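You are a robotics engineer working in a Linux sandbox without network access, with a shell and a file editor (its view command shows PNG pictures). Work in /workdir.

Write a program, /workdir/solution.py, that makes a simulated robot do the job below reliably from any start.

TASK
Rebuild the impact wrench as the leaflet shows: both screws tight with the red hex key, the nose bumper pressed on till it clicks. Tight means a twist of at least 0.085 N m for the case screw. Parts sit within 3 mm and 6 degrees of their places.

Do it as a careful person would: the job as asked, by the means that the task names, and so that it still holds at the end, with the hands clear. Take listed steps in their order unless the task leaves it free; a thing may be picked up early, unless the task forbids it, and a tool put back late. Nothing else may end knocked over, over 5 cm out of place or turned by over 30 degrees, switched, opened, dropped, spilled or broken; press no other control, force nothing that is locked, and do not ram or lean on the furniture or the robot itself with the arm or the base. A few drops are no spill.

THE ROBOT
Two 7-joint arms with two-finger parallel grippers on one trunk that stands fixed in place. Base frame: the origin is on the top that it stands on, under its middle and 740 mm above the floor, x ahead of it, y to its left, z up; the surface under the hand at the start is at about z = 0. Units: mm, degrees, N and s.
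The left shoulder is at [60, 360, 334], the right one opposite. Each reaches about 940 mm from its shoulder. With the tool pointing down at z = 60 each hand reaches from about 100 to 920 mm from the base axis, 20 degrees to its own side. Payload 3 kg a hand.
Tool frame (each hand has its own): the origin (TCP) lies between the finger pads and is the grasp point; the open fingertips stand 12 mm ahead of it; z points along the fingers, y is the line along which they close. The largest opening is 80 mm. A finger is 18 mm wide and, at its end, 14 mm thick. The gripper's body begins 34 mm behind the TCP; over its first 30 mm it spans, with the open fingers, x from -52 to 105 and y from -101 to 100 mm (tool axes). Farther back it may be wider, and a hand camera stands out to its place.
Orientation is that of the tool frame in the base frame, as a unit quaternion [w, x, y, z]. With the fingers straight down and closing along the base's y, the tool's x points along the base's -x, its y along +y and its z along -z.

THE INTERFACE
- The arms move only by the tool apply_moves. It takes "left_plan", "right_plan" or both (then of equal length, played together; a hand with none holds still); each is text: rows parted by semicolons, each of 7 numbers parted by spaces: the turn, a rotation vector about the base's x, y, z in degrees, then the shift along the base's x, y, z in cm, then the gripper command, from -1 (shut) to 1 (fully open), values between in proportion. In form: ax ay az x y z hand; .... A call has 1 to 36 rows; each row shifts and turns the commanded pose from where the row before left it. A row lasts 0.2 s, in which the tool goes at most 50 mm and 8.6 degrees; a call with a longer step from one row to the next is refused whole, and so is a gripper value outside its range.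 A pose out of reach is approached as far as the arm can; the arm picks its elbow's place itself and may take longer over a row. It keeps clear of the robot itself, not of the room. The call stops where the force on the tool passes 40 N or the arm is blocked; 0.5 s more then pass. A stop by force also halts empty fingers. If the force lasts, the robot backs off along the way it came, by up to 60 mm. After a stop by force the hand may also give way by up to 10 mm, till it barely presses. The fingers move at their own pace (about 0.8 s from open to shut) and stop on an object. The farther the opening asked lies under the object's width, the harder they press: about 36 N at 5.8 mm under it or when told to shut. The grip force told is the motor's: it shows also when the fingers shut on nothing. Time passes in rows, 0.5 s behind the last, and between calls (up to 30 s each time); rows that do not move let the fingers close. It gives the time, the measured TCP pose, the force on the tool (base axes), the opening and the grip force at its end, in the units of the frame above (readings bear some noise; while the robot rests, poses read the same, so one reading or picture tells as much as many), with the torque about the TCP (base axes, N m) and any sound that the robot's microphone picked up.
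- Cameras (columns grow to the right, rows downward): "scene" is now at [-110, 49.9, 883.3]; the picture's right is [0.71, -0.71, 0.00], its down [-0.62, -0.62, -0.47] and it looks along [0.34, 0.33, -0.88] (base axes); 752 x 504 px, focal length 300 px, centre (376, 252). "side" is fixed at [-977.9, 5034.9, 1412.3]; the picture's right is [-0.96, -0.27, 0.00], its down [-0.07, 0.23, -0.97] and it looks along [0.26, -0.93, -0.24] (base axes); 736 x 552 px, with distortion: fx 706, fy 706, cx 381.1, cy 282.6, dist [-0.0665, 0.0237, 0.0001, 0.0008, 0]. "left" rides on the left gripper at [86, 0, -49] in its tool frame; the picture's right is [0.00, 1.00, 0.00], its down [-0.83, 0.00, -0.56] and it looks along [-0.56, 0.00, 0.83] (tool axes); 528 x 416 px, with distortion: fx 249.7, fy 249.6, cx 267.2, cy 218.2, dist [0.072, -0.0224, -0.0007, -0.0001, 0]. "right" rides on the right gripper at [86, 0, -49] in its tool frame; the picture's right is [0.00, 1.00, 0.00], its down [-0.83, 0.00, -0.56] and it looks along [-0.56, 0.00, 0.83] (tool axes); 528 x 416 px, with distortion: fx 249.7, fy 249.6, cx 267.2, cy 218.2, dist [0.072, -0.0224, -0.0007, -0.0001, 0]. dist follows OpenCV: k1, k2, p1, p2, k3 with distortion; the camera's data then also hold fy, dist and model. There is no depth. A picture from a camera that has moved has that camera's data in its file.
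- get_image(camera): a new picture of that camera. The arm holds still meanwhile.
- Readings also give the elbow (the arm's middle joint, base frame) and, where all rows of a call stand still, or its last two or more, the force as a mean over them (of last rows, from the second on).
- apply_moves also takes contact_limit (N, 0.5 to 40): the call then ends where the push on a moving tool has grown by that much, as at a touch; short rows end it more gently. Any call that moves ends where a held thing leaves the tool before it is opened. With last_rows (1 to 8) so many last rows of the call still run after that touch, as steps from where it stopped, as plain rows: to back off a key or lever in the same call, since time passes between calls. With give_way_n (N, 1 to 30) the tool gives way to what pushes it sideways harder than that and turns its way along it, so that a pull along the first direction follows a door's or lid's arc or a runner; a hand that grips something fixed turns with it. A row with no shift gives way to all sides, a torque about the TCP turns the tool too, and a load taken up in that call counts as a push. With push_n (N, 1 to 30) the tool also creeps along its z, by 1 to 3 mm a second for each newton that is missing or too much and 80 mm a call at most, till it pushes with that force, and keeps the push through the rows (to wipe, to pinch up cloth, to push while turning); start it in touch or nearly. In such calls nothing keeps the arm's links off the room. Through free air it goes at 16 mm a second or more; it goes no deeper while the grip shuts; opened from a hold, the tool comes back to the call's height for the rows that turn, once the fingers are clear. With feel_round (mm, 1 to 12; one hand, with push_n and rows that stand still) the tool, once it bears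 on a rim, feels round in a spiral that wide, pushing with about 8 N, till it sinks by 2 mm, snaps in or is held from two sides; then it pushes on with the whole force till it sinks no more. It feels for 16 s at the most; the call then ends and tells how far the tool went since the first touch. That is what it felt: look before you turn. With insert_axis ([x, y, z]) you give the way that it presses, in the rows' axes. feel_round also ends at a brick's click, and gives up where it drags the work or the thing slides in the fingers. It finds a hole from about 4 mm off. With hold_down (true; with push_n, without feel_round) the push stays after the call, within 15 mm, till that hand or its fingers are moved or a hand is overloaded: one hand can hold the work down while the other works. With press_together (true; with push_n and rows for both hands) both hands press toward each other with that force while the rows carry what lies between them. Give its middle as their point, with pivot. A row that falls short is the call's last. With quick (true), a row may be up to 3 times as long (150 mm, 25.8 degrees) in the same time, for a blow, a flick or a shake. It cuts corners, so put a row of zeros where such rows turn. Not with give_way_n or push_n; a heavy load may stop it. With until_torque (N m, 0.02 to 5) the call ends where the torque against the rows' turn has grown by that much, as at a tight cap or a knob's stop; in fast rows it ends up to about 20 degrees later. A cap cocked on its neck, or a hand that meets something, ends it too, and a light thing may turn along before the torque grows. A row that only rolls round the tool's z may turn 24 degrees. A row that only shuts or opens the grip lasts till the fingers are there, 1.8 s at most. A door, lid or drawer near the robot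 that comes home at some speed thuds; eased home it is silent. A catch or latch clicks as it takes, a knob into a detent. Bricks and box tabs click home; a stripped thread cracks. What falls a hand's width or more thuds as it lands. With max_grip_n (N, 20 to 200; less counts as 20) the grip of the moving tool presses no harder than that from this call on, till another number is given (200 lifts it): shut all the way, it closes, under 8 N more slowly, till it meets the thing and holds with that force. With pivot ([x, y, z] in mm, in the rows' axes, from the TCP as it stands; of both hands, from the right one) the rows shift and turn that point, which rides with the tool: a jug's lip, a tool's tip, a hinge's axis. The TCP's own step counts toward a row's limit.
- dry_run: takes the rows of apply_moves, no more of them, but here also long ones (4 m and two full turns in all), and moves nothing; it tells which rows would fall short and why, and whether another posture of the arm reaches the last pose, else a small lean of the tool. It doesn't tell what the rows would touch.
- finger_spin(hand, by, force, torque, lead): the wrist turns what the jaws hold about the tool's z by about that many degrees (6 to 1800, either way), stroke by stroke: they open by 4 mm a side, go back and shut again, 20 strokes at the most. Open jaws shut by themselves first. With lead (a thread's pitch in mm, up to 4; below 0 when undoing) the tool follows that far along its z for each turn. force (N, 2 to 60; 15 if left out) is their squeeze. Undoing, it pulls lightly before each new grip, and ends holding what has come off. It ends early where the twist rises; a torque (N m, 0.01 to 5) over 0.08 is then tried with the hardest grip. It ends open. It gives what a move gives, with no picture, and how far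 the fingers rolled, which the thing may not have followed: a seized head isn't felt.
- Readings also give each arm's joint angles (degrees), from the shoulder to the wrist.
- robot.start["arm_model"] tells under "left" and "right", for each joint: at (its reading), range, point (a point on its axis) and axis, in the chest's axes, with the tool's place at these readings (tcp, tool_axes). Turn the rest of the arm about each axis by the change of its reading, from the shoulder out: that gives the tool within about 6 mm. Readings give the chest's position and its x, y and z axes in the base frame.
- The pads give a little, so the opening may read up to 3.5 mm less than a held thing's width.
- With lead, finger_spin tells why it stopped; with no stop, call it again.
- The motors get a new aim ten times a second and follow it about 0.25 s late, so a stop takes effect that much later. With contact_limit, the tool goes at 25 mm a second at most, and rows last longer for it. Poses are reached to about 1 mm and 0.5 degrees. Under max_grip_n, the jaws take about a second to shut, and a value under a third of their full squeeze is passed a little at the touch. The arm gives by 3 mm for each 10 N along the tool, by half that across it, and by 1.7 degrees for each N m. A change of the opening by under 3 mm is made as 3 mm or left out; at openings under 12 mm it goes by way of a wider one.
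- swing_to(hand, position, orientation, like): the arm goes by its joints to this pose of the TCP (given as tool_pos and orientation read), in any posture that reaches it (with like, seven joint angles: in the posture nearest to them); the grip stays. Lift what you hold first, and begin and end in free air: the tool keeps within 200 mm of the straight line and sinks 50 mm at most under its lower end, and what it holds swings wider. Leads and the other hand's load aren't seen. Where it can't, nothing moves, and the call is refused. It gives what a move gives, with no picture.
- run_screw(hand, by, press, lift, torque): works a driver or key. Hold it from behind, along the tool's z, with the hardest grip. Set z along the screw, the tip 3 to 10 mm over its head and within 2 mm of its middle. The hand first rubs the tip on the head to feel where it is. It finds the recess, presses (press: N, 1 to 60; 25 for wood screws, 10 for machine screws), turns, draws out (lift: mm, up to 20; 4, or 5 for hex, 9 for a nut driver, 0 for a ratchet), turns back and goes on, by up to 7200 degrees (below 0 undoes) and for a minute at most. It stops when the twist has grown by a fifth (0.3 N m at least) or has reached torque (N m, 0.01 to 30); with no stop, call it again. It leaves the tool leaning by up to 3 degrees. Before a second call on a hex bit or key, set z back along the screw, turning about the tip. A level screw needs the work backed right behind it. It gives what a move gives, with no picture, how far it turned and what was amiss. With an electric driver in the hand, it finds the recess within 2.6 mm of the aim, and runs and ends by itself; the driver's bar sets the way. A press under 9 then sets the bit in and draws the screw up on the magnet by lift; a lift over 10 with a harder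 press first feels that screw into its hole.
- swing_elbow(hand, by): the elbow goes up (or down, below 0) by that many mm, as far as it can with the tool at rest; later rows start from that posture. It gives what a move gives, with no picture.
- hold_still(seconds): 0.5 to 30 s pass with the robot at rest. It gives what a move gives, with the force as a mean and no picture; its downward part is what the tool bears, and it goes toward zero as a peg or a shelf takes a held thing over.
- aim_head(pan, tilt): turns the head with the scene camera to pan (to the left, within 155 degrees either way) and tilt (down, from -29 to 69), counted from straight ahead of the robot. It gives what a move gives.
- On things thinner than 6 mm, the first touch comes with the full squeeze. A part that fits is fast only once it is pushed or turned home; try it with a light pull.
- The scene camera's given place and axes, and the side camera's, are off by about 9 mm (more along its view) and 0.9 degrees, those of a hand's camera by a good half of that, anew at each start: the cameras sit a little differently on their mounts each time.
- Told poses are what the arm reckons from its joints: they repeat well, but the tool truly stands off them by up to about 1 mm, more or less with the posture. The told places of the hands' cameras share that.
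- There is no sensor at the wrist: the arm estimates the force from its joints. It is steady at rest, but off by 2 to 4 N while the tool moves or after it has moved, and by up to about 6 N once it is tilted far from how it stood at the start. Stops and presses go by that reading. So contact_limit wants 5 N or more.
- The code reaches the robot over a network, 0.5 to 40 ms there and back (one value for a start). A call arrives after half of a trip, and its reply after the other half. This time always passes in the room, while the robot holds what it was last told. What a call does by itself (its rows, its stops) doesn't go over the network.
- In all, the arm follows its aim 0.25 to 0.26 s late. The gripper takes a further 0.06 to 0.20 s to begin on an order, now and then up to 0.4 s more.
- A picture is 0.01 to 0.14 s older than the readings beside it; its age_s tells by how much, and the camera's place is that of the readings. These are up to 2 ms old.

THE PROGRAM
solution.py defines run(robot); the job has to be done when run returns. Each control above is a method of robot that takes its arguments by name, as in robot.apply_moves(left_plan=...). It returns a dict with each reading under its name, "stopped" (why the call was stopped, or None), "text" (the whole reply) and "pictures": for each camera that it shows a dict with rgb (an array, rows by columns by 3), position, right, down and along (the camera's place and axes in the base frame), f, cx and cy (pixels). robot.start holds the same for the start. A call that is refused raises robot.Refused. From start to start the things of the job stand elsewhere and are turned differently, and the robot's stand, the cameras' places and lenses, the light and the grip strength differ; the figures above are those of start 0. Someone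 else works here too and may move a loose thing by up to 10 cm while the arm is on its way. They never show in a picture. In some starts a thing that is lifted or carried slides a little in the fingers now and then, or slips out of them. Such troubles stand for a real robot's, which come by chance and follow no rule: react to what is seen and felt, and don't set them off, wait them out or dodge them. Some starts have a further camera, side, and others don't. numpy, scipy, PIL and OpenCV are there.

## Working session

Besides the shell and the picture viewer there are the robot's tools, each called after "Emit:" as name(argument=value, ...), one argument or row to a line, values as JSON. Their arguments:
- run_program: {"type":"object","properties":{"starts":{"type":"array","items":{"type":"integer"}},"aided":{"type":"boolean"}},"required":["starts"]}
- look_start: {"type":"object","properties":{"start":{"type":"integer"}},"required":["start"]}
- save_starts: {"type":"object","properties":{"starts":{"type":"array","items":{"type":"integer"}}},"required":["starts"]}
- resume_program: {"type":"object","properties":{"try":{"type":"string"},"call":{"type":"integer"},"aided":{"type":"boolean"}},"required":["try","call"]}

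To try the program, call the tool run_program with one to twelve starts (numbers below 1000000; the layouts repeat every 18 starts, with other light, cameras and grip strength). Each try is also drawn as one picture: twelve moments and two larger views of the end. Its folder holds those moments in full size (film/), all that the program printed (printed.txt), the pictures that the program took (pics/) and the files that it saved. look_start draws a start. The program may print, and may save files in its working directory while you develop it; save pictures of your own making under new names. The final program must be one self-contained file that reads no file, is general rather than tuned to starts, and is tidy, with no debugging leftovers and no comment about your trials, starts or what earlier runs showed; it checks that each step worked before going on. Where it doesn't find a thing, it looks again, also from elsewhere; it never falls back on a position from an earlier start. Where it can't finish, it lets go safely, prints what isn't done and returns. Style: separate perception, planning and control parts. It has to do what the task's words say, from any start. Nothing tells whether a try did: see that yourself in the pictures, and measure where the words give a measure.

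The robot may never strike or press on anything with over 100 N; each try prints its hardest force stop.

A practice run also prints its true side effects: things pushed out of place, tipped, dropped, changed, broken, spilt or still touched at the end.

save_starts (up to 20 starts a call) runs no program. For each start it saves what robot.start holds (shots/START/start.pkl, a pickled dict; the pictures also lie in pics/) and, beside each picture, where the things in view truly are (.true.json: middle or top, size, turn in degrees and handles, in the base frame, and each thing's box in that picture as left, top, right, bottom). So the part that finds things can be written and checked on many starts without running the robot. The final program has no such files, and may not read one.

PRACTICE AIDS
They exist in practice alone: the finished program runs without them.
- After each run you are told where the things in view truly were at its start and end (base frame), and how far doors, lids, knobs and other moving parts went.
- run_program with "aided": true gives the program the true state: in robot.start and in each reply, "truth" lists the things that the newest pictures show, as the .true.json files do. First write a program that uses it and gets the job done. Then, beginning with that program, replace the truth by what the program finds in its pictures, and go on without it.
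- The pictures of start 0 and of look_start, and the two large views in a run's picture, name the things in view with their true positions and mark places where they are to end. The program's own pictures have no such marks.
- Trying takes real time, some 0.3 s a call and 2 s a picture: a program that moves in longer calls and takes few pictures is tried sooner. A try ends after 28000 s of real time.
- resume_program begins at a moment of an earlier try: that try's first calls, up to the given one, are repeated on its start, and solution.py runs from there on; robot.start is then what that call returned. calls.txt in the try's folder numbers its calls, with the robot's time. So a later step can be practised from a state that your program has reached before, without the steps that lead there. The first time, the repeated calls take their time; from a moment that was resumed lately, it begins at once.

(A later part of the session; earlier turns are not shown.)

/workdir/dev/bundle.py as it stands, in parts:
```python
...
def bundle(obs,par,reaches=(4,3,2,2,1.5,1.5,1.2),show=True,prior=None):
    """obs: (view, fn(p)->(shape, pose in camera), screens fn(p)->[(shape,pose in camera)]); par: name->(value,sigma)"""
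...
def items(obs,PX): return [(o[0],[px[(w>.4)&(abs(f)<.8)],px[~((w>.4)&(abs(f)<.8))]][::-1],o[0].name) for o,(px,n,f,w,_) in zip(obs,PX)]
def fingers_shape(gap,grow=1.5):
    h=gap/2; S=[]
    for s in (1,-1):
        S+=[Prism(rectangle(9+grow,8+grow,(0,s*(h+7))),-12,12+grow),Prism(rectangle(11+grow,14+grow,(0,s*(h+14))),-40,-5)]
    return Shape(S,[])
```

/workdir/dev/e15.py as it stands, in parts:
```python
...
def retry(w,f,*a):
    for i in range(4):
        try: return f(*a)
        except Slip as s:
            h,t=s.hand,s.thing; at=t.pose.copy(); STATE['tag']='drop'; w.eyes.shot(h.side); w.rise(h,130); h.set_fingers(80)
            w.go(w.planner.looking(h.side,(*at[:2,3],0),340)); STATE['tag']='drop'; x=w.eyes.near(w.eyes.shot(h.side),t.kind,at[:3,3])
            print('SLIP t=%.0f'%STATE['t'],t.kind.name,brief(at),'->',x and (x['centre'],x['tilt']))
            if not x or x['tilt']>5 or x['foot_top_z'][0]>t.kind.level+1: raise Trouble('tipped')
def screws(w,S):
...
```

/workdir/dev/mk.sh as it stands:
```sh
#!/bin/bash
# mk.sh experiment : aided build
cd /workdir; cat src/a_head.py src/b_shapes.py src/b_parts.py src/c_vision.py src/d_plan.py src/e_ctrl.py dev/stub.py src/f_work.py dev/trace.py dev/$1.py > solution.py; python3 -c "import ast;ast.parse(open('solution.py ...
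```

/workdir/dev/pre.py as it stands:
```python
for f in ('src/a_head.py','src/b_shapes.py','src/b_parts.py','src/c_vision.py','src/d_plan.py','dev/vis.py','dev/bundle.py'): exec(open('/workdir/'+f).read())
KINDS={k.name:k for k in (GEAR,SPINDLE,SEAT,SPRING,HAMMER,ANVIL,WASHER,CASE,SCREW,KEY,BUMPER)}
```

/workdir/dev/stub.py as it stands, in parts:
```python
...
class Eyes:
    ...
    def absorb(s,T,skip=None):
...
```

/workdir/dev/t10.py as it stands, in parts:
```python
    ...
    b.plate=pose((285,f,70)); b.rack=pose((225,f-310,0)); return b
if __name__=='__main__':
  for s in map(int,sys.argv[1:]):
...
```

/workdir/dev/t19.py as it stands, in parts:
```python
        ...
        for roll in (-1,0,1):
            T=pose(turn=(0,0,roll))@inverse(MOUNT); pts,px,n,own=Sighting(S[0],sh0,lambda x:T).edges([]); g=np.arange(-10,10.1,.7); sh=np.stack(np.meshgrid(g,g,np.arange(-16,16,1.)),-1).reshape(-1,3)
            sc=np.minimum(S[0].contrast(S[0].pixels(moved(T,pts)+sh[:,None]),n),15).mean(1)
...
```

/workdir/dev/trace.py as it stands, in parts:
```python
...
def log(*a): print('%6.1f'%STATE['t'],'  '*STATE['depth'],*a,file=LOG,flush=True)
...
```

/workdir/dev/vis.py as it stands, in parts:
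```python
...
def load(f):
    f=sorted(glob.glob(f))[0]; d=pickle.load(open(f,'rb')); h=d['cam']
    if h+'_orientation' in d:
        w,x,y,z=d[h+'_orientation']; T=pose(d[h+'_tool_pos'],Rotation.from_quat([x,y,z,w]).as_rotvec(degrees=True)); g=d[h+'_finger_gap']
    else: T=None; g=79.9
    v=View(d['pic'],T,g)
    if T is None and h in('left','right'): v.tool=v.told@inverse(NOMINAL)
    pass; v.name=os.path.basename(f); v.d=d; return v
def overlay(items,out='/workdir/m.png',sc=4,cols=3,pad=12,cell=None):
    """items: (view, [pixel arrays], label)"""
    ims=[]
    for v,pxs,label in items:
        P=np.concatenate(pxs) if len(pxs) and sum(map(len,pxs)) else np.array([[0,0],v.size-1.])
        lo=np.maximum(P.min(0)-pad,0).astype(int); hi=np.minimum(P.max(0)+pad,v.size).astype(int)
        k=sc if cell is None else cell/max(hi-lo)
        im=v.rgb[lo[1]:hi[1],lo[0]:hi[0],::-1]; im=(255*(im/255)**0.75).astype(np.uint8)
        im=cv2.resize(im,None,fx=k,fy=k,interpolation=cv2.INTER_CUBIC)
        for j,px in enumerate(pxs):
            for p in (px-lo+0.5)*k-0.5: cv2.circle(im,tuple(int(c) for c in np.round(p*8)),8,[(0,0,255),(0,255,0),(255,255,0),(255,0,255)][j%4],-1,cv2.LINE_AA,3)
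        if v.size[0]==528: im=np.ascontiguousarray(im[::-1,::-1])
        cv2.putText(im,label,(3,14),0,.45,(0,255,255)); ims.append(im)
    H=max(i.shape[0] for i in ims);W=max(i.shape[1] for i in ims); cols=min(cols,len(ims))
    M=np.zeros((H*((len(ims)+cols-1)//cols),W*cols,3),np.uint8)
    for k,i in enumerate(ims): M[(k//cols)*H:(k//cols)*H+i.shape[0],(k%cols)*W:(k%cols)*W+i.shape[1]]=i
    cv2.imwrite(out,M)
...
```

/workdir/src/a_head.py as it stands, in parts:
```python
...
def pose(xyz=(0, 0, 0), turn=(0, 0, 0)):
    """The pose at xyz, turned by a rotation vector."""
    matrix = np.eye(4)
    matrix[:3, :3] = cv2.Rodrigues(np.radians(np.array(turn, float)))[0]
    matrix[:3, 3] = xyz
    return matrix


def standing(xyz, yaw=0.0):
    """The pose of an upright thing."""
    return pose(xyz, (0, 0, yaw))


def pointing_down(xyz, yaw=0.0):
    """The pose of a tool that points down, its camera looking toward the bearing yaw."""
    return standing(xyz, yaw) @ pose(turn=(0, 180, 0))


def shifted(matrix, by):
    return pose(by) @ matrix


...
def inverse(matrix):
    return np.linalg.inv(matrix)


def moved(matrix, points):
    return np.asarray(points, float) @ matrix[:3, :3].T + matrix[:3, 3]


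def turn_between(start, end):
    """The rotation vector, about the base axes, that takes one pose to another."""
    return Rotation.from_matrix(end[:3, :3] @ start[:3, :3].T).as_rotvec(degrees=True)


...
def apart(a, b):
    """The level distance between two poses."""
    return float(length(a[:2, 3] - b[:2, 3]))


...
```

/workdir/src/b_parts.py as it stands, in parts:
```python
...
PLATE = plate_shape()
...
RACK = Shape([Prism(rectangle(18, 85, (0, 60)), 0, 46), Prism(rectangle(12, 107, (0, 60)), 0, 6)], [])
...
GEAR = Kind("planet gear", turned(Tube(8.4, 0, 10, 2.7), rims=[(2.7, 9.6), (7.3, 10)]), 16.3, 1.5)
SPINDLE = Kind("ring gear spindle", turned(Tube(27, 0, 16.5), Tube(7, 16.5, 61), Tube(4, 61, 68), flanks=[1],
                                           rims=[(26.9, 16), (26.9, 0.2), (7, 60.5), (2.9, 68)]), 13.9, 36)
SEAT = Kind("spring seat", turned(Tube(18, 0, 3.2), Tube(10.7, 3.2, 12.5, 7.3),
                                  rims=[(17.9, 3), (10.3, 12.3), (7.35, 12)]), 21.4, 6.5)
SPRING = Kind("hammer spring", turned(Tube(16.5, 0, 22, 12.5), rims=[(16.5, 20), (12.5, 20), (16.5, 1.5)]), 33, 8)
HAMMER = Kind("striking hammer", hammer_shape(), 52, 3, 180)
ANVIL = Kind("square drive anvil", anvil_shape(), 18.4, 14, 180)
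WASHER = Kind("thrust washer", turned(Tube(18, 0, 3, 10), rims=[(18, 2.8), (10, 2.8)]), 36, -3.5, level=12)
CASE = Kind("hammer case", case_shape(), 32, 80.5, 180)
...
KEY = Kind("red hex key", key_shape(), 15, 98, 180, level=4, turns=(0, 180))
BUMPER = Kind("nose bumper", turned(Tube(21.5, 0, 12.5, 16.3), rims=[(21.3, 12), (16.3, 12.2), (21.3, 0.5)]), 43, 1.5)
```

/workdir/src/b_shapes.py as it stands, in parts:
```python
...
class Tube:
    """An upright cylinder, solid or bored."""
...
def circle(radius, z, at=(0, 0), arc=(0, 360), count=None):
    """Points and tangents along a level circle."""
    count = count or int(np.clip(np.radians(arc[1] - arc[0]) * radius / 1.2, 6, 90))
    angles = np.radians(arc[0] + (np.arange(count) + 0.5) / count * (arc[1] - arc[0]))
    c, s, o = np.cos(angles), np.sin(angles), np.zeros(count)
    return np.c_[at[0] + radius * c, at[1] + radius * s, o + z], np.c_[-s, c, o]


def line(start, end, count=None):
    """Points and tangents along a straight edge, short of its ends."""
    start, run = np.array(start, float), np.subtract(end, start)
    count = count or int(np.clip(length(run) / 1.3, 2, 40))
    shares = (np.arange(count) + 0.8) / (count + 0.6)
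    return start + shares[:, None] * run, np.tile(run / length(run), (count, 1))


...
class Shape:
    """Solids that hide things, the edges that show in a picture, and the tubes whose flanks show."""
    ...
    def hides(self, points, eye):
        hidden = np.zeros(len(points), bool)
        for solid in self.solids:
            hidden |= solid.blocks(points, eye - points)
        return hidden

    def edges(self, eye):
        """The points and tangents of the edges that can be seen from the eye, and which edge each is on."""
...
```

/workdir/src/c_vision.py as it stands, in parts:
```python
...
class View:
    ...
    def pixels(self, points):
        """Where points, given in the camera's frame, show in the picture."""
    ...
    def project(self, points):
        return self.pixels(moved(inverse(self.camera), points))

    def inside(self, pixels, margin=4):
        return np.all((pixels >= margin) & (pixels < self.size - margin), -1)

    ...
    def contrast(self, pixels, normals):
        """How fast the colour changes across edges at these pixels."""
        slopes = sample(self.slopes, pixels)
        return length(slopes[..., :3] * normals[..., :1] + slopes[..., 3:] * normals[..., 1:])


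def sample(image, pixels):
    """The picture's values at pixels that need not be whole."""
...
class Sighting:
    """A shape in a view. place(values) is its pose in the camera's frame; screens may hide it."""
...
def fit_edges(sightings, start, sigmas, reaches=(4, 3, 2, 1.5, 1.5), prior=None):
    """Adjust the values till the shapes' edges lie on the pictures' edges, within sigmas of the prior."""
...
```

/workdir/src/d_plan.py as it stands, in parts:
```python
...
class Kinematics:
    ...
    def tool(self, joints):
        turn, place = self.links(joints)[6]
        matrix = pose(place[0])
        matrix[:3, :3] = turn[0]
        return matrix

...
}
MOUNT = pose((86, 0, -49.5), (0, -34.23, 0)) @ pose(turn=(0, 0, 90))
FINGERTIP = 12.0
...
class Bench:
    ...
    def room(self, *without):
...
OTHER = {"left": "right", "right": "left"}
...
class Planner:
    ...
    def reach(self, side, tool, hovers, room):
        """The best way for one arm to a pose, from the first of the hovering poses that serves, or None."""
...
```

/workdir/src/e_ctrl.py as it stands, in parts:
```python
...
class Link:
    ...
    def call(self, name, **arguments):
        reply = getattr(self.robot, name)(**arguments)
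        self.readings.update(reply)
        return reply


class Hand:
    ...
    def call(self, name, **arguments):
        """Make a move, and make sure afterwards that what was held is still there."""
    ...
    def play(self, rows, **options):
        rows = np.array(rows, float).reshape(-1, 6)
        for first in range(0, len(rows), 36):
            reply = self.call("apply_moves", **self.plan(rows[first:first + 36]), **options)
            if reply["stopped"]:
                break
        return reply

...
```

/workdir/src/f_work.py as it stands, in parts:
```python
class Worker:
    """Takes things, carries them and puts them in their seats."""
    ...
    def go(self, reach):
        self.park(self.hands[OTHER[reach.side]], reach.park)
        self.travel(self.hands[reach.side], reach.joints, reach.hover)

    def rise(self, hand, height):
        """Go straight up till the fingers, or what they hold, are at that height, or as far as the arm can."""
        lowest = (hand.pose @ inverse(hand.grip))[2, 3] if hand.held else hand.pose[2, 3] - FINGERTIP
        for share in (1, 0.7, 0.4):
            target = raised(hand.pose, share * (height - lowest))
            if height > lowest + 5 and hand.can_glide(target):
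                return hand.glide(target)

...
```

```bash
cd /workdir; cat > dev/e16.py <<'E'
def run(robot):
    w=Worker(robot); w.eyes.absorb(robot.start['truth']); C=w.bench.plate
    for side in OTHER:
        h=w.hands[side]; T=pointing_down(C[:3,3]+(0,0,60),180); r=w.planner.reach(side,T,[T],w.bench.room()); w.go(r)
        rng=np.random.default_rng(1); cmd=np.zeros(3)
        for i in range(16):
            STATE['tag']='test'; STATE['extra']=lambda:dict(cmd=cmd.copy(),plate=C); rep=w.link.call('get_image',camera=side)
            if i==0: print([k for k in rep])
            d=np.r_[rng.uniform(-1,1,2),[-12,0,12,0][i%4]] if i%8<6 else np.zeros(3); n=[8,1,2,1][i%4]
            if i%8==7: w.link.call('hold_still',seconds=.5)
            else: h.play([np.r_[0,0,0,d/n]]*n); cmd+=d
        w.rise(h,200)
E
bash dev/mk.sh e16
```

```text
(no output)
```

Emit:
run_program(
  starts=[30],
  aided=true,
)

```text
start 30: the program ran to its end; ended at 61 s after 75 calls; force stops 0; side effects: none; picture: runs/025_start30/film.png
truly, at the start (base frame, mm): planet gear middle [371.0, -75.0, 5.0], turned 157.0 degrees; planet gear middle [350.0, -134.0, 5.0], turned 44.0 degrees; planet gear middle [375.0, 148.0, 5.0], turned 106.0 degrees; ring gear spindle middle [198.0, -78.0, 34.0], turned 4.0 degrees; spring seat middle [293.0, 128.0, 6.0], turned -9.0 degrees; hammer spring middle [219.0, 326.0, 11.0], turned 53.0 degrees; striking hammer middle [380.0, 234.0, 13.0], turned -13.0 degrees; square drive anvil middle [214.0, 97.0, 25.0], turned -147.0 degrees; thrust washer middle [290.0, -125.0, 14.0], turned -90.0 degrees; hammer case middle [468.0, -111.0, 46.0], turned -143.0 degrees; nose bumper middle [96.0, 60.0, 6.0], turned 1.0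 degrees; leaflet middle [657.0, -7.0, 133.0], turned -95.0 degrees; red hex key middle [225.0, -310.0, 62.0], turned 0.0 degrees
truly, at the end (base frame, mm): planet gear middle [371.0, -75.0, 5.0], turned 157.0 degrees; planet gear middle [350.0, -134.0, 5.0], turned 44.0 degrees; planet gear middle [375.0, 148.0, 5.0], turned 106.0 degrees; ring gear spindle middle [198.0, -78.0, 34.0], turned 4.0 degrees; spring seat middle [293.0, 128.0, 6.0], turned -9.0 degrees; hammer spring middle [219.0, 326.0, 11.0], turned 53.0 degrees; striking hammer middle [380.0, 234.0, 13.0], turned -13.0 degrees; square drive anvil middle [214.0, 97.0, 25.0], turned -147.0 degrees; thrust washer middle [290.0, -125.0, 14.0], turned -90.0 degrees; hammer case middle [468.0, -111.0, 46.0], turned -143.0 degrees; case screw middle [225.0, -185.0, 40.0], turned -90.0 degrees; case screw middle [225.0, -235.0, 40.0], turned -90.0 degrees; nose bumper middle [96.0, 60.0, 6.0], turned 1.0 degrees; red hex key middle [225.0, -310.0, 62.0], turned 0.0 degrees; leaflet middle [657.0, -7.0, 133.0], turned -95.0 degrees
['stopped', 'text', 'taken', 'truth', 'pictures']
['stopped', 'text', 'taken', 'truth', 'pictures']
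```

```bash
cd /workdir; cat > dev/t20.py <<'E'
exec(open('/workdir/dev/pre.py').read())
MOUNT=pose((86,0,-49.3),(0,-34.23,0))@pose(turn=(0,0,90)); M=pickle.load(open('/workdir/dev/mounts.pkl','rb'))
V=[load(f) for f in sorted(glob.glob('/workdir/runs/025*/*test.pkl'))]
for side in OTHER:
    R=[]
    for v in [v for v in V if v.d['cam']==side]:
        x=M['30'+side[0]]; fix=pose(x[:3],x[3:]); v.camera=v.told@fix; C=v.d['plate']
        f=fit_edges([Sighting(v,PLATE,lambda x:inverse(v.camera)@shifted(C,x),[(fingers_shape(v.gap),v.told@inverse(MOUNT))])],[0,0,0],[2,2,2])
        t=(v.told@inverse(MOUNT))[:3,3]; c=v.d['cmd']; R.append(np.r_[t-f.values-c,t-c,v.tool[:3,3]-c])
    R=np.array(R); R-=np.tile(R[:,:3].mean(0),3); print(R); print('seen-cmd',R[:,:3].std(0),'cam-seen',(R[:,3:6]-R[:,:3]).std(0),'tool-seen',(R[:,6:]-R[:,:3]).std(0))
E
python3 dev/t20.py
```

```text
[[-0.19 -0.25  0.48 -0.87 -0.57  0.85 -0.77 -0.81  0.59]
 [ 0.37  0.09  0.52 -0.61 -0.46  0.27 -0.29 -0.71  0.09]
 [ 0.01 -0.19 -0.36 -0.98 -0.23  0.34 -0.78 -0.41 -0.31]
 [ 0.25  0.35  0.07 -0.83  0.34  0.78 -0.51 -0.15  0.09]
 [-0.48 -0.64 -0.03 -1.38 -0.79  0.69 -1.16 -1.07  0.09]
 [ 0.02  0.04  0.03 -0.96 -0.23  0.64 -0.76 -0.43 -0.01]
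 [-0.53  0.03 -0.05 -1.47 -0.23  0.66 -1.27 -0.4  -0.01]
 [-0.53  0.02 -0.06 -1.47 -0.23  0.66 -1.27 -0.4  -0.01]
 [-0.55  0.02 -0.07 -1.47 -0.23  0.66 -1.27 -0.4  -0.01]
 [ 0.72  0.35 -0.38 -0.16  0.06  0.5  -0.13 -0.08 -0.31]
 [-0.03  0.46 -0.36 -0.95  0.29  0.48 -0.73 -0.09 -0.21]
 [ 0.57 -0.4   0.15 -0.2  -0.52  0.65 -0.3  -0.79  0.19]
 [ 0.07  0.1  -0.04 -0.82 -0.14  0.76 -0.81 -0.42  0.09]
 [-0.06 -0.09  0.02 -0.53 -0.22  0.99 -0.61 -0.38  0.39]
 [ 0.11  0.1   0.01 -0.72  0.    0.91 -0.58 -0.34  0.09]
 [ 0.22 -0.01  0.09 -0.72 -0.08  0.82 -0.58 -0.34  0.09]]
seen-cmd [0.37 0.27 0.24] cam-seen [0.14 0.13 0.28] tool-seen [0.09 0.13 0.15]
[[-0.11  0.34 -0.1  -0.79  0.21 -0.56 -0.5  -0.17 -0.33]
 [ 0.07 -0.3   0.65 -0.72 -0.28 -0.65 -0.53 -0.87 -0.33]
 [-0.25 -0.05 -0.19 -0.88 -0.16 -0.5  -0.61 -0.37 -0.33]
 [ 0.09 -0.27 -0.03 -0.41 -0.38 -0.48 -0.44 -0.71 -0.33]
 [-0.5   0.07 -0.12 -1.07 -0.1  -0.67 -0.99 -0.53 -0.43]
 [ 0.12  0.01  0.1  -0.47  0.14 -0.47 -0.39 -0.59 -0.03]
 [-0.39  0.07  0.15 -0.98  0.06 -0.37 -0.9  -0.56  0.07]
 [-0.4   0.05  0.13 -0.98  0.06 -0.37 -0.9  -0.56 -0.03]
 [-0.37  0.06  0.15 -0.98  0.06 -0.37 -0.9  -0.56  0.07]
 [ 0.1  -0.25 -0.48 -0.33 -0.18 -0.58 -0.16 -0.64 -0.33]
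 [ 0.45 -0.16 -0.28 -0.05 -0.11 -0.47  0.13 -0.65 -0.23]
 [ 0.16 -0.08 -0.2  -0.7  -0.24 -0.69 -0.33 -0.65 -0.33]
 [-0.08  0.24 -0.15 -0.82  0.14 -0.57 -0.74  0.12 -0.23]
 [ 0.28  0.21  0.09 -0.3   0.2  -0.31 -0.04 -0.34 -0.03]
 [ 0.36  0.27  0.1  -0.4  -0.22 -0.06 -0.21 -0.4  -0.03]
 [ 0.47 -0.22  0.18 -0.19 -0.37  0.03 -0.01 -0.7   0.07]]
seen-cmd [0.3  0.2  0.25] cam-seen [0.11 0.14 0.27] tool-seen [0.11 0.14 0.23]
```

```bash
cd /workdir; sed -i 's/MOUNT = pose((86, 0, -49.5)/MOUNT = pose((86, 0, -49.3)/' src/d_plan.py; cat > dev/t21.py <<'E'
exec(open('/workdir/dev/pre.py').read())
def pads(gap):
    E=[]
    for s in (1,-1):
        P=lambda x,y,z:(x,s*(gap/2+y),z)
        E+=[line(P(8.15,2.5,9.9),P(8.15,9,9.9),9),line(P(8.15,9.7,9),P(8.15,9.7,-5),12),line(P(6,8.1,-6),P(-7,8.1,-6),12),line(P(-8.15,1.5,-6),P(-8.15,7.5,-6),8)]
    return Shape([Tube(.1,-100,-99)],E)
def padcal(S):
    best=None
    for roll in (-1,0,1):
        T=pose(turn=(0,0,roll))@inverse(MOUNT); pts,px,n,own=Sighting(S[0],pads(S[0].gap),lambda x:T).edges([]); g=np.arange(-12,12.1,.8); sh=np.stack(np.meshgrid(g,g,np.arange(-20,20,1.)),-1).reshape(-1,3)
        sc=np.minimum(S[0].contrast(S[0].pixels(moved(T,pts)+sh[:,None]),n),15).mean(1)
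        if best is None or sc.max()>best[0]: best=(sc.max(),inverse(pose(sh[sc.argmax()],(0,0,roll))))
    M=best[1]; x=np.r_[M[:3,3],turn_between(np.eye(4),M)]
    return fit_edges([Sighting(v,pads(v.gap),lambda x:inverse(MOUNT@pose(x[:3],x[3:]))) for v in S],x,[5,5,8,.3,.3,.5],prior=np.zeros(6))
RUNS=sorted(glob.glob('/workdir/runs/021_*'))+['/workdir/runs/022_start28']+sorted(glob.glob('/workdir/runs/024_*'))
if __name__=='__main__':
  tops={GEAR:(5.3,10),SPINDLE:(19,16.3),SEAT:(14.5,3),SPRING:(14.5,19),HAMMER:(12,20),ANVIL:(3,30),WASHER:(14,3),CASE:(24,79),BUMPER:(19,12),KEY:(3,112)}
  data={}; cal={}
  for r in RUNS:
    V=[load(f) for f in sorted(glob.glob(r+'/*survey.pkl'))[:8]]
    for side in OTHER:
        S=[v for v in V if v.d['cam']==side]; f=padcal(S); cal[r[-2:]+side[0]]=f.values
        g=np.stack(np.meshgrid(np.arange(150,500,10.),np.arange(-400,500,10.),[0.]),-1).reshape(-1,3); W=[]
        for v in S:
            v.camera=v.told@pose(f.values[:3],f.values[3:]); px=v.project(g); px=px[v.inside(px)]; L=np.log(sample(v.rgb,px)+4); v.wood=np.median(np.c_[L[:,0]-L[:,1],L[:,1]-L[:,2],L[:,1]],0); W.append(v.wood)
        print(r[-2:],side[0],round(f.match,2),f.values,np.array(W).T.ravel())
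        for v in S:
            def add(n,pts):
                pts=pts[~fingers_shape(80,4).hides(moved(inverse(v.tool),pts),MOUNT[:3,3])]; px=v.project(pts); px=px[v.inside(px)&(px[:,1]<290)]
                L=np.log(sample(v.rgb,px)+4); data.setdefault(n,[]).append(np.c_[L[:,0]-L[:,1],L[:,1]-L[:,2],L[:,1]]-v.wood)
            add('wood',g[::9])
            for t in v.d['truth']:
                k=KINDS.get(t['name'])
                if k in tops: add(k.name,circle(tops[k][0],t['foot_top_z'][0]+tops[k][1],t['centre'][:2],count=12)[0])
                if k is WASHER:
                    y0=t['centre'][1]+125; add('plate',circle(24,70,(285,y0),count=12)[0]); add('battery',circle(7,62,(430,y0),count=12)[0]); add('rack',circle(10,46,(225,y0-270),count=12)[0]); add('board',circle(8,12,(420,y0+48),count=12)[0])
                if t['name']=='leaflet': add('leaflet',moved(standing((*t['centre'][:2],0),t['yaw']+90),[(-96.5+6,y,20) for y in range(-190,191,30)]))
  pickle.dump(cal,open('/workdir/dev/padcal.pkl','wb'))
  im=np.full((900,1800,3),255,np.uint8); cols=[(0,160,200),(60,60,60),(200,120,120),(255,0,0),(0,180,0),(0,0,0),(0,100,255),(150,150,0),(128,0,64),(0,0,255),(255,200,0),(255,0,255),(100,90,0),(0,60,120),(120,120,255),(170,220,170)]
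  order=['wood']+[n for n in data if n!='wood']
  for i,n in enumerate(order):
    D=np.concatenate(data[n]); print(n,len(D),np.percentile(D,[5,50,95],axis=0).T.ravel()); c=cols[i-1]
    for d in D[::max(1,len(D)//(3000 if i==0 else 400))]:
        cv2.circle(im,(int(450+400*d[0]),int(450-400*d[1])),2,c,-1); cv2.circle(im,(int(1450+200*d[2]),int(450-400*d[1])),2,c,-1)
    cv2.putText(im,n,(10,20+18*i),0,.55,c,2)
  cv2.imwrite('/workdir/m.png',im)
E
time python3 dev/t21.py
```

```text
18 l 0.95 [-0.89  2.69 -2.83 -0.01  0.04 -0.26] [0.2  0.2  0.21 0.21 0.29 0.29 0.3  0.3  4.86 5.01 4.51 4.75]
18 r 0.93 [-0.61 -5.26 -6.2   0.16  0.02 -0.3 ] [0.23 0.23 0.23 0.23 0.34 0.34 0.34 0.34 4.84 4.82 4.74 4.8 ]
19 l 0.93 [ 4.2   0.91 -6.08  0.04  0.47  0.59] [0.11 0.12 0.12 0.12 0.21 0.21 0.23 0.21 4.93 4.86 4.79 4.69]
19 r 0.97 [-2.69 -1.45 -6.69  0.01  0.3   0.77] [0.17 0.17 0.17 0.17 0.23 0.23 0.25 0.24 4.86 4.94 4.93 5.  ]
21 l 0.95 [-5.47  1.31  3.83 -0.06 -0.15  0.01] [0.18 0.18 0.17 0.18 0.32 0.33 0.3  0.33 4.93 4.89 4.69 4.76]
21 r 0.96 [ 3.65 -0.15 -1.22  0.07 -0.1  -0.24] [0.21 0.21 0.2  0.2  0.34 0.34 0.34 0.33 4.96 4.97 4.93 4.99]
22 l 0.97 [-2.99 -1.45 -0.85  0.05  0.12  0.16] [0.18 0.18 0.19 0.19 0.24 0.23 0.25 0.24 4.92 4.89 4.54 4.71]
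22 r 0.94 [ 1.52 -0.68  9.07  0.11  0.03  0.17] [0.17 0.17 0.18 0.17 0.23 0.23 0.25 0.25 4.93 4.89 4.71 4.84]
23 l 0.96 [ 2.3   3.35  2.83 -0.13  0.08  0.33] [0.16 0.17 0.17 0.17 0.31 0.31 0.32 0.3  4.73 4.91 4.53 4.71]
23 r 0.97 [-4.14  0.85  2.04 -0.01 -0.17 -0.39] [0.27 0.27 0.27 0.27 0.36 0.37 0.39 0.39 4.87 4.85 4.7  4.71]
24 l 0.94 [-7.04 -3.79 -1.7   0.01 -0.16 -0.43] [0.16 0.16 0.18 0.17 0.3  0.31 0.32 0.31 4.99 4.92 4.68 4.85]
24 r 0.98 [ 2.65  2.31  7.6   0.08 -0.08 -0.38] [0.19 0.19 0.2  0.19 0.31 0.31 0.33 0.32 4.9  4.99 4.84 4.92]
25 l 0.95 [-2.9  -0.98 -0.24  0.01  0.08 -0.01] [0.16 0.16 0.17 0.18 0.28 0.28 0.29 0.28 4.94 5.   4.59 4.8 ]
25 r 0.97 [ 3.02 -2.69  0.56 -0.01  0.16  0.04] [0.08 0.08 0.09 0.09 0.22 0.23 0.25 0.25 4.9  4.9  4.82 4.87]
26 l 0.96 [ 5.59  1.38 -0.08 -0.05  0.09 -0.57] [0.13 0.13 0.14 0.14 0.28 0.28 0.29 0.28 4.77 4.75 4.39 4.63]
26 r 0.94 [1.6  3.86 8.48 0.07 0.04 0.13] [0.19 0.19 0.19 0.19 0.36 0.36 0.36 0.37 4.65 4.75 4.72 4.71]
27 l 0.97 [ 6.54  0.73  6.11  0.07  0.12 -0.21] [0.19 0.2  0.21 0.21 0.36 0.36 0.39 0.36 5.01 4.95 4.58 4.79]
27 r 0.94 [-0.45  6.22  5.31 -0.02  0.12  0.34] [0.24 0.23 0.25 0.24 0.31 0.31 0.33 0.32 4.9  4.95 4.77 4.9 ]
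28 l 0.94 [ 0.17  1.8   7.56 -0.07 -0.24 -0.22] [0.17 0.17 0.18 0.18 0.31 0.31 0.32 0.31 4.93 4.93 4.69 4.79]
28 r 0.94 [ 0.43  0.32  8.96  0.   -0.32  0.  ] [0.18 0.18 0.18 0.18 0.3  0.31 0.32 0.32 4.89 5.   4.77 4.92]
29 l 0.96 [ -2.36  -0.37 -11.99   0.05   0.09   0.65] [0.19 0.19 0.2  0.2  0.26 0.26 0.28 0.27 5.03 5.01 4.79 4.93]
29 r 0.93 [-1.46 -2.64  5.53 -0.09 -0.04  0.13] [0.24 0.24 0.24 0.24 0.29 0.29 0.3  0.3  4.97 4.92 4.85 4.8 ]
30 l 0.96 [-4.58 -1.4   6.3   0.01 -0.18 -0.39] [0.17 0.18 0.19 0.19 0.3  0.3  0.3  0.3  4.96 4.86 4.76 4.83]
30 r 0.96 [-4.49  2.57 -3.34  0.05 -0.19 -0.39] [0.14 0.14 0.14 0.14 0.29 0.3  0.31 0.3  4.97 4.89 4.75 4.91]
31 l 0.94 [ 2.6  -3.52  5.74 -0.02  0.01 -0.13] [0.18 0.18 0.19 0.19 0.31 0.31 0.32 0.3  4.99 4.95 4.77 4.75]
31 r 0.97 [ 1.81  0.37 -0.74 -0.11 -0.11 -0.26] [0.2  0.19 0.2  0.2  0.32 0.33 0.34 0.33 4.75 4.82 4.77 4.76]
32 l 0.97 [-1.68 -1.48 -0.07 -0.01 -0.09 -0.41] [0.15 0.15 0.16 0.16 0.3  0.3  0.31 0.31 4.91 4.9  4.56 4.75]
32 r 0.97 [ 2.45  1.45  1.22 -0.02 -0.2  -0.26] [0.16 0.16 0.16 0.16 0.32 0.32 0.32 0.32 4.94 4.95 4.89 5.03]
33 l 0.96 [ 2.78 -1.74 -4.    0.05 -0.01 -0.19] [0.15 0.16 0.16 0.17 0.29 0.29 0.29 0.29 4.89 4.85 4.61 4.67]
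33 r 0.97 [-5.5   1.5  -2.03  0.   -0.05  0.44] [0.14 0.14 0.14 0.14 0.26 0.26 0.27 0.26 4.78 4.92 4.71 4.82]
34 l 0.96 [ 3.81 -0.17 -6.93 -0.03  0.04 -0.  ] [0.16 0.16 0.16 0.16 0.29 0.29 0.27 0.28 4.82 4.83 4.75 4.74]
34 r 0.96 [ 0.37  0.94 -0.81 -0.    0.06  0.01] [0.11 0.11 0.11 0.11 0.28 0.28 0.28 0.28 4.91 4.92 4.87 4.93]
35 l 0.94 [-4.38 -0.48  9.96  0.08  0.32 -0.4 ] [0.14 0.14 0.15 0.15 0.22 0.22 0.24 0.22 4.92 5.01 4.61 4.91]
35 r 0.97 [-1.32  5.2  -2.34  0.   -0.16 -0.17] [0.16 0.15 0.16 0.16 0.23 0.23 0.25 0.24 5.03 5.09 4.91 5.02]
wood 20423 [-0.17 -0.    0.06 -0.27 -0.    0.09 -0.6   0.01  0.22]
planet gear 2243 [-0.09  0.02  0.06  0.2   0.35  0.53 -0.21  0.2   0.52]
ring gear spindle 756 [-0.21 -0.19 -0.07 -0.34 -0.32 -0.12 -0.64 -0.33  0.06]
spring seat 654 [-0.19 -0.17 -0.13 -0.31 -0.27 -0.21 -0.11  0.45  0.74]
hammer spring 671 [-0.67 -0.48 -0.22 -0.85 -0.72 -0.49 -0.99 -0.41 -0.17]
striking hammer 751 [-0.2  -0.17 -0.15 -0.31 -0.26 -0.21  0.02  0.41  0.64]
square drive anvil 642 [-0.18 -0.05  0.02 -0.3  -0.13  0.01 -1.7  -1.26 -0.63]
thrust washer 776 [ 0.12  0.25  0.32  0.08  0.15  0.25 -0.5   0.14  0.29]
plate 711 [-0.19 -0.16 -0.15 -0.27 -0.25 -0.22  0.03  0.38  0.48]
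battery 708 [ 0.18  0.25  0.29 -0.72 -0.68 -0.61 -0.51 -0.4  -0.16]
rack 608 [-0.32 -0.29  0.78 -0.33 -0.31 -0.21 -0.67 -0.19 -0.09]
board 711 [ 0.05  0.07  0.28 -0.69  0.15  0.21 -0.45 -0.03  0.22]
hammer case 447 [-0.18 -0.17 -0.15 -0.27 -0.25 -0.22 -0.01  0.22  0.48]
nose bumper 620 [-0.15 -0.1  -0.02 -0.25 -0.18 -0.06 -1.28 -0.79 -0.36]
leaflet 68 [-0.14 -0.12  0.09 -0.19 -0.18  0.15 -0.5   0.37  0.43]
red hex key 421 [ 0.27  0.78  0.99 -0.26 -0.21 -0.17 -1.05 -0.62 -0.07]
real	1m23.788s
user	1m5.722s
sys	0m16.201s
```

View /workdir/m.png

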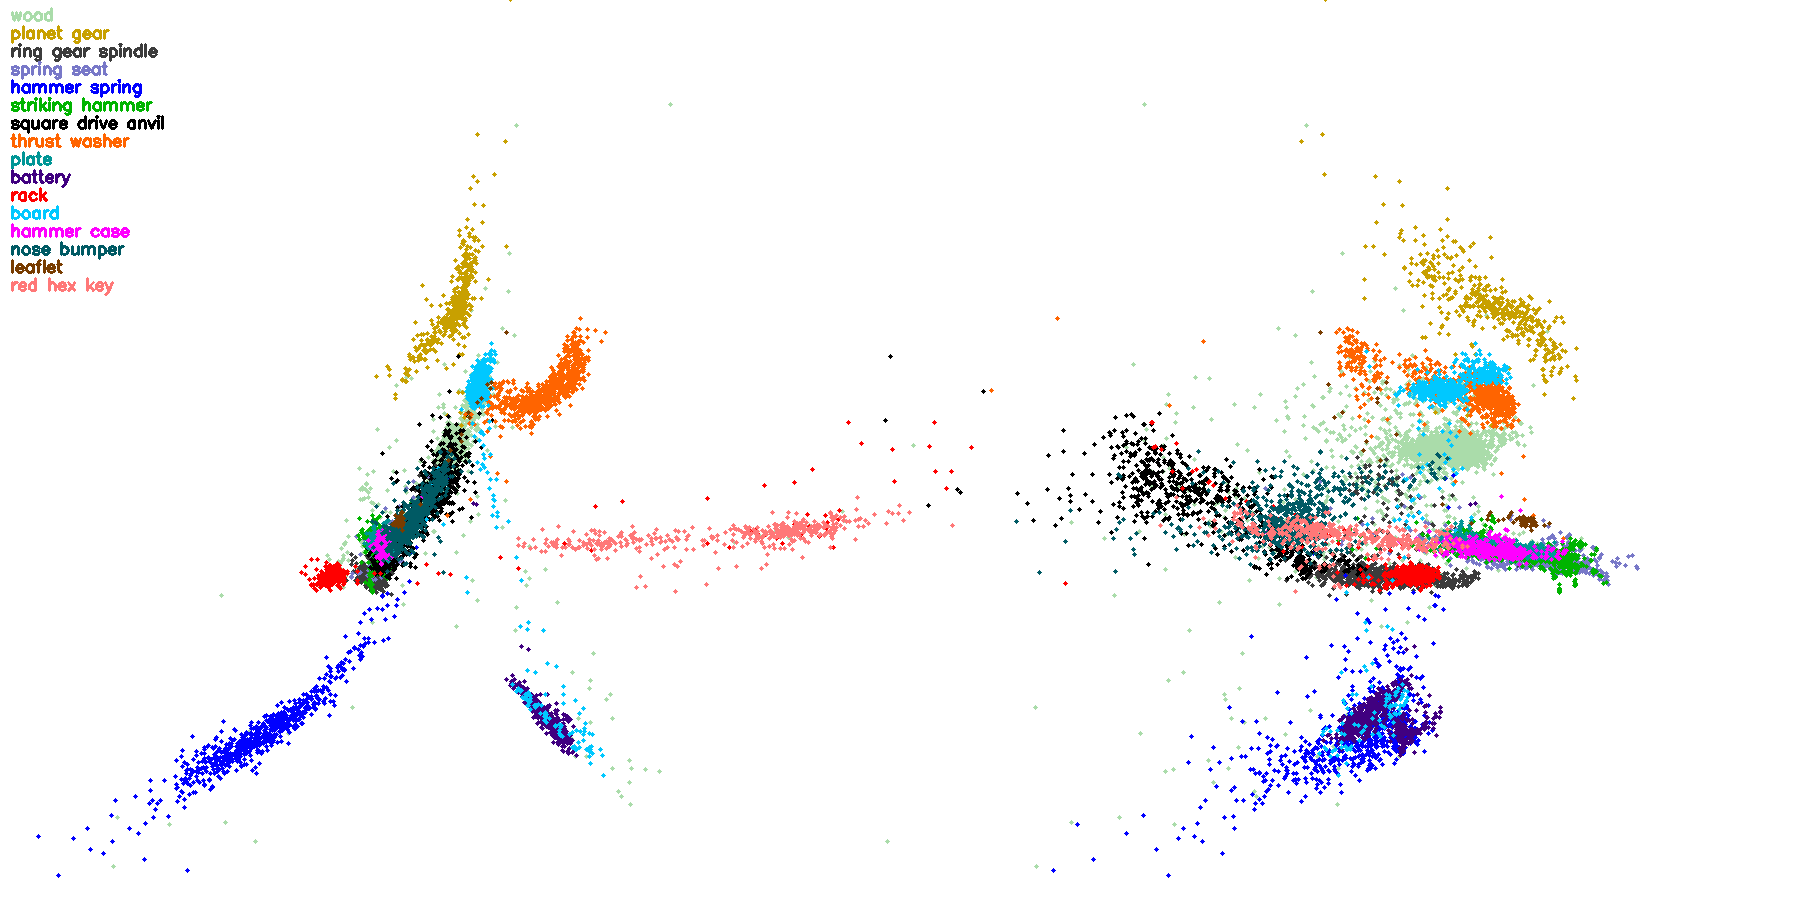

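```bash
cd /workdir; sed -i 's/^p0=.*/p0=P(px=8.15,zt=9.9,zb=-6,t=9.7,t2=8.1)/; s/np.arange(-16,16,1.)/np.arange(-20,20,1.)/; /^overlay/d; /^print(.match/d; /^for k in groups/d' dev/t19.py; python3 dev/t19.py; cat > dev/dims.py <<'E'
exec(open('/workdir/dev/pre.py').read())
MOUNTS=pickle.load(open('/workdir/dev/mounts.pkl','rb'))
def cload(f):
    v=load(f); s=f.split('start')[1][:2]; x=MOUNTS[s+v.d['cam'][0]]; v.mount=MOUNT@pose(x[:3],x[3:]); v.tool=v.told@inverse(MOUNT); v.camera=v.tool@v.mount; v.name=s+' '+v.name[:-4]; return v
def picks(kind,starts=range(29,36)):
    """(views while it stands, its pose) for each pick"""
    short=kind.name.split()[-1]; out=[]
    for s in starts:
        F=sorted(glob.glob('/workdir/runs/024_start%d/*.pkl'%s))
        for i,f in enumerate(F):
            if f.endswith('in_hand_%s.pkl'%short):
                V=[cload(g) for g in F[i-2:i+4]]; T=min([p for n,p,_ in V[0].d['things'] if n==kind.name],key=lambda p:apart(p,V[2].tool)); out.append((V,T)); break
    return out
def fitdims(kind,make,dims,show=(0,2,4),cell=330,starts=range(29,36),reaches=(4,3,2,2,1.5,1.5,1.2),tilt=False):
    par=dict(dims); obs=[]
    for i,(V,T) in enumerate(picks(kind,starts)):
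        k='_%d'%i
        for a,sg in zip('xyzw',(.7,.7,.4,1 if kind.period else .001)): par[k+a]=(0,sg)
        par[k+'X']=(0,.4); par[k+'Y']=(0,.5); par[k+'a']=(0,1 if tilt else .001); par[k+'b']=(0,1 if tilt else .001)
        for j,v in enumerate(V[:3]):
            def fn(p,v=v,k=k,T=T,j=j):
                W=shifted(T,[p[k+a] for a in 'xyz'])@pose(turn=(p[k+'a'],p[k+'b'],p[k+'w']))
                if j==2: W=shifted(W,(p[k+'X'],p[k+'Y'],0))
                return make(p),inverse(v.camera)@W
            obs.append((v,fn,lambda p,v=v:[(fingers_shape(v.gap,.5),inverse(v.mount))]+([(RACK,inverse(v.camera)@v.d['plate']@pose((-60,-310,-70)))] if kind.level==4 else [])))
    p,PX=bundle(obs,par,reaches,show=False); print(kind.name,{k:round(float(p[k]),2) for k in dims}); n=len(obs)//3
    print(' match',np.array([(w*np.exp(-o**2)).mean() for _,_,o,w,_ in PX]).reshape(-1,3).mean(0),'xyz mean/sd',*[f([[p['_%d%s'%(i,a)] for a in 'xyz'] for i in range(n)],0) for f in (np.mean,np.std)])
    o,w,own=[np.concatenate([x[i] for x in PX]) for i in (2,3,4)]; print(' edges',[(int(e),int((own==e).sum()),round(float((w*np.exp(-o**2))[own==e].mean()),2)) for e in np.unique(own)][:14])
    it=items(obs,PX); return [it[3*i+j] for i in show for j in range(3)]
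E
cat > dev/t22.py <<'E'
exec(open('/workdir/dev/dims.py').read())
it=[]
for k in (GEAR,SPINDLE,SEAT,SPRING): it+=fitdims(k,lambda p:k.shape,{},show=(0,3))
overlay(it,cell=330,cols=6)
E
time python3 dev/t22.py
```

```text
{'px': np.float64(8.08), 'zt': np.float64(9.91), 'zb': np.float64(-6.08), 't': np.float64(9.73), 't2': np.float64(8.05)}
[-0.7  -0.02 -0.33 -0.03 -0.09 -0.04 -0.02 -0.05  0.12]
planet gear {}
 match [0.64 0.55 0.55] xyz mean/sd [-0.13 -0.16  0.07] [0.34 0.41 0.15]
 edges [(0, 294, 0.74), (1, 747, 0.52)]
ring gear spindle {}
 match [0.61 0.62 0.63] xyz mean/sd [-0.03 -0.11  0.02] [0.43 0.4  0.23]
 edges [(0, 1571, 0.67), (1, 774, 0.67), (2, 549, 0.28), (3, 282, 0.68), (4, 473, 0.62), (5, 482, 0.67)]
spring seat {}
 match [0.76 0.8  0.74] xyz mean/sd [0.32 0.2  0.02] [0.58 0.73 0.14]
 edges [(0, 1390, 0.83), (1, 1019, 0.68), (2, 737, 0.8)]
hammer spring {}
 match [0.71 0.53 0.36] xyz mean/sd [-0.31 -0.05  0.26] [0.82 0.66 0.19]
 edges [(0, 852, 0.5), (1, 809, 0.59), (2, 876, 0.56)]
real	0m5.364s
user	0m6.364s
sys	0m0.625s
```

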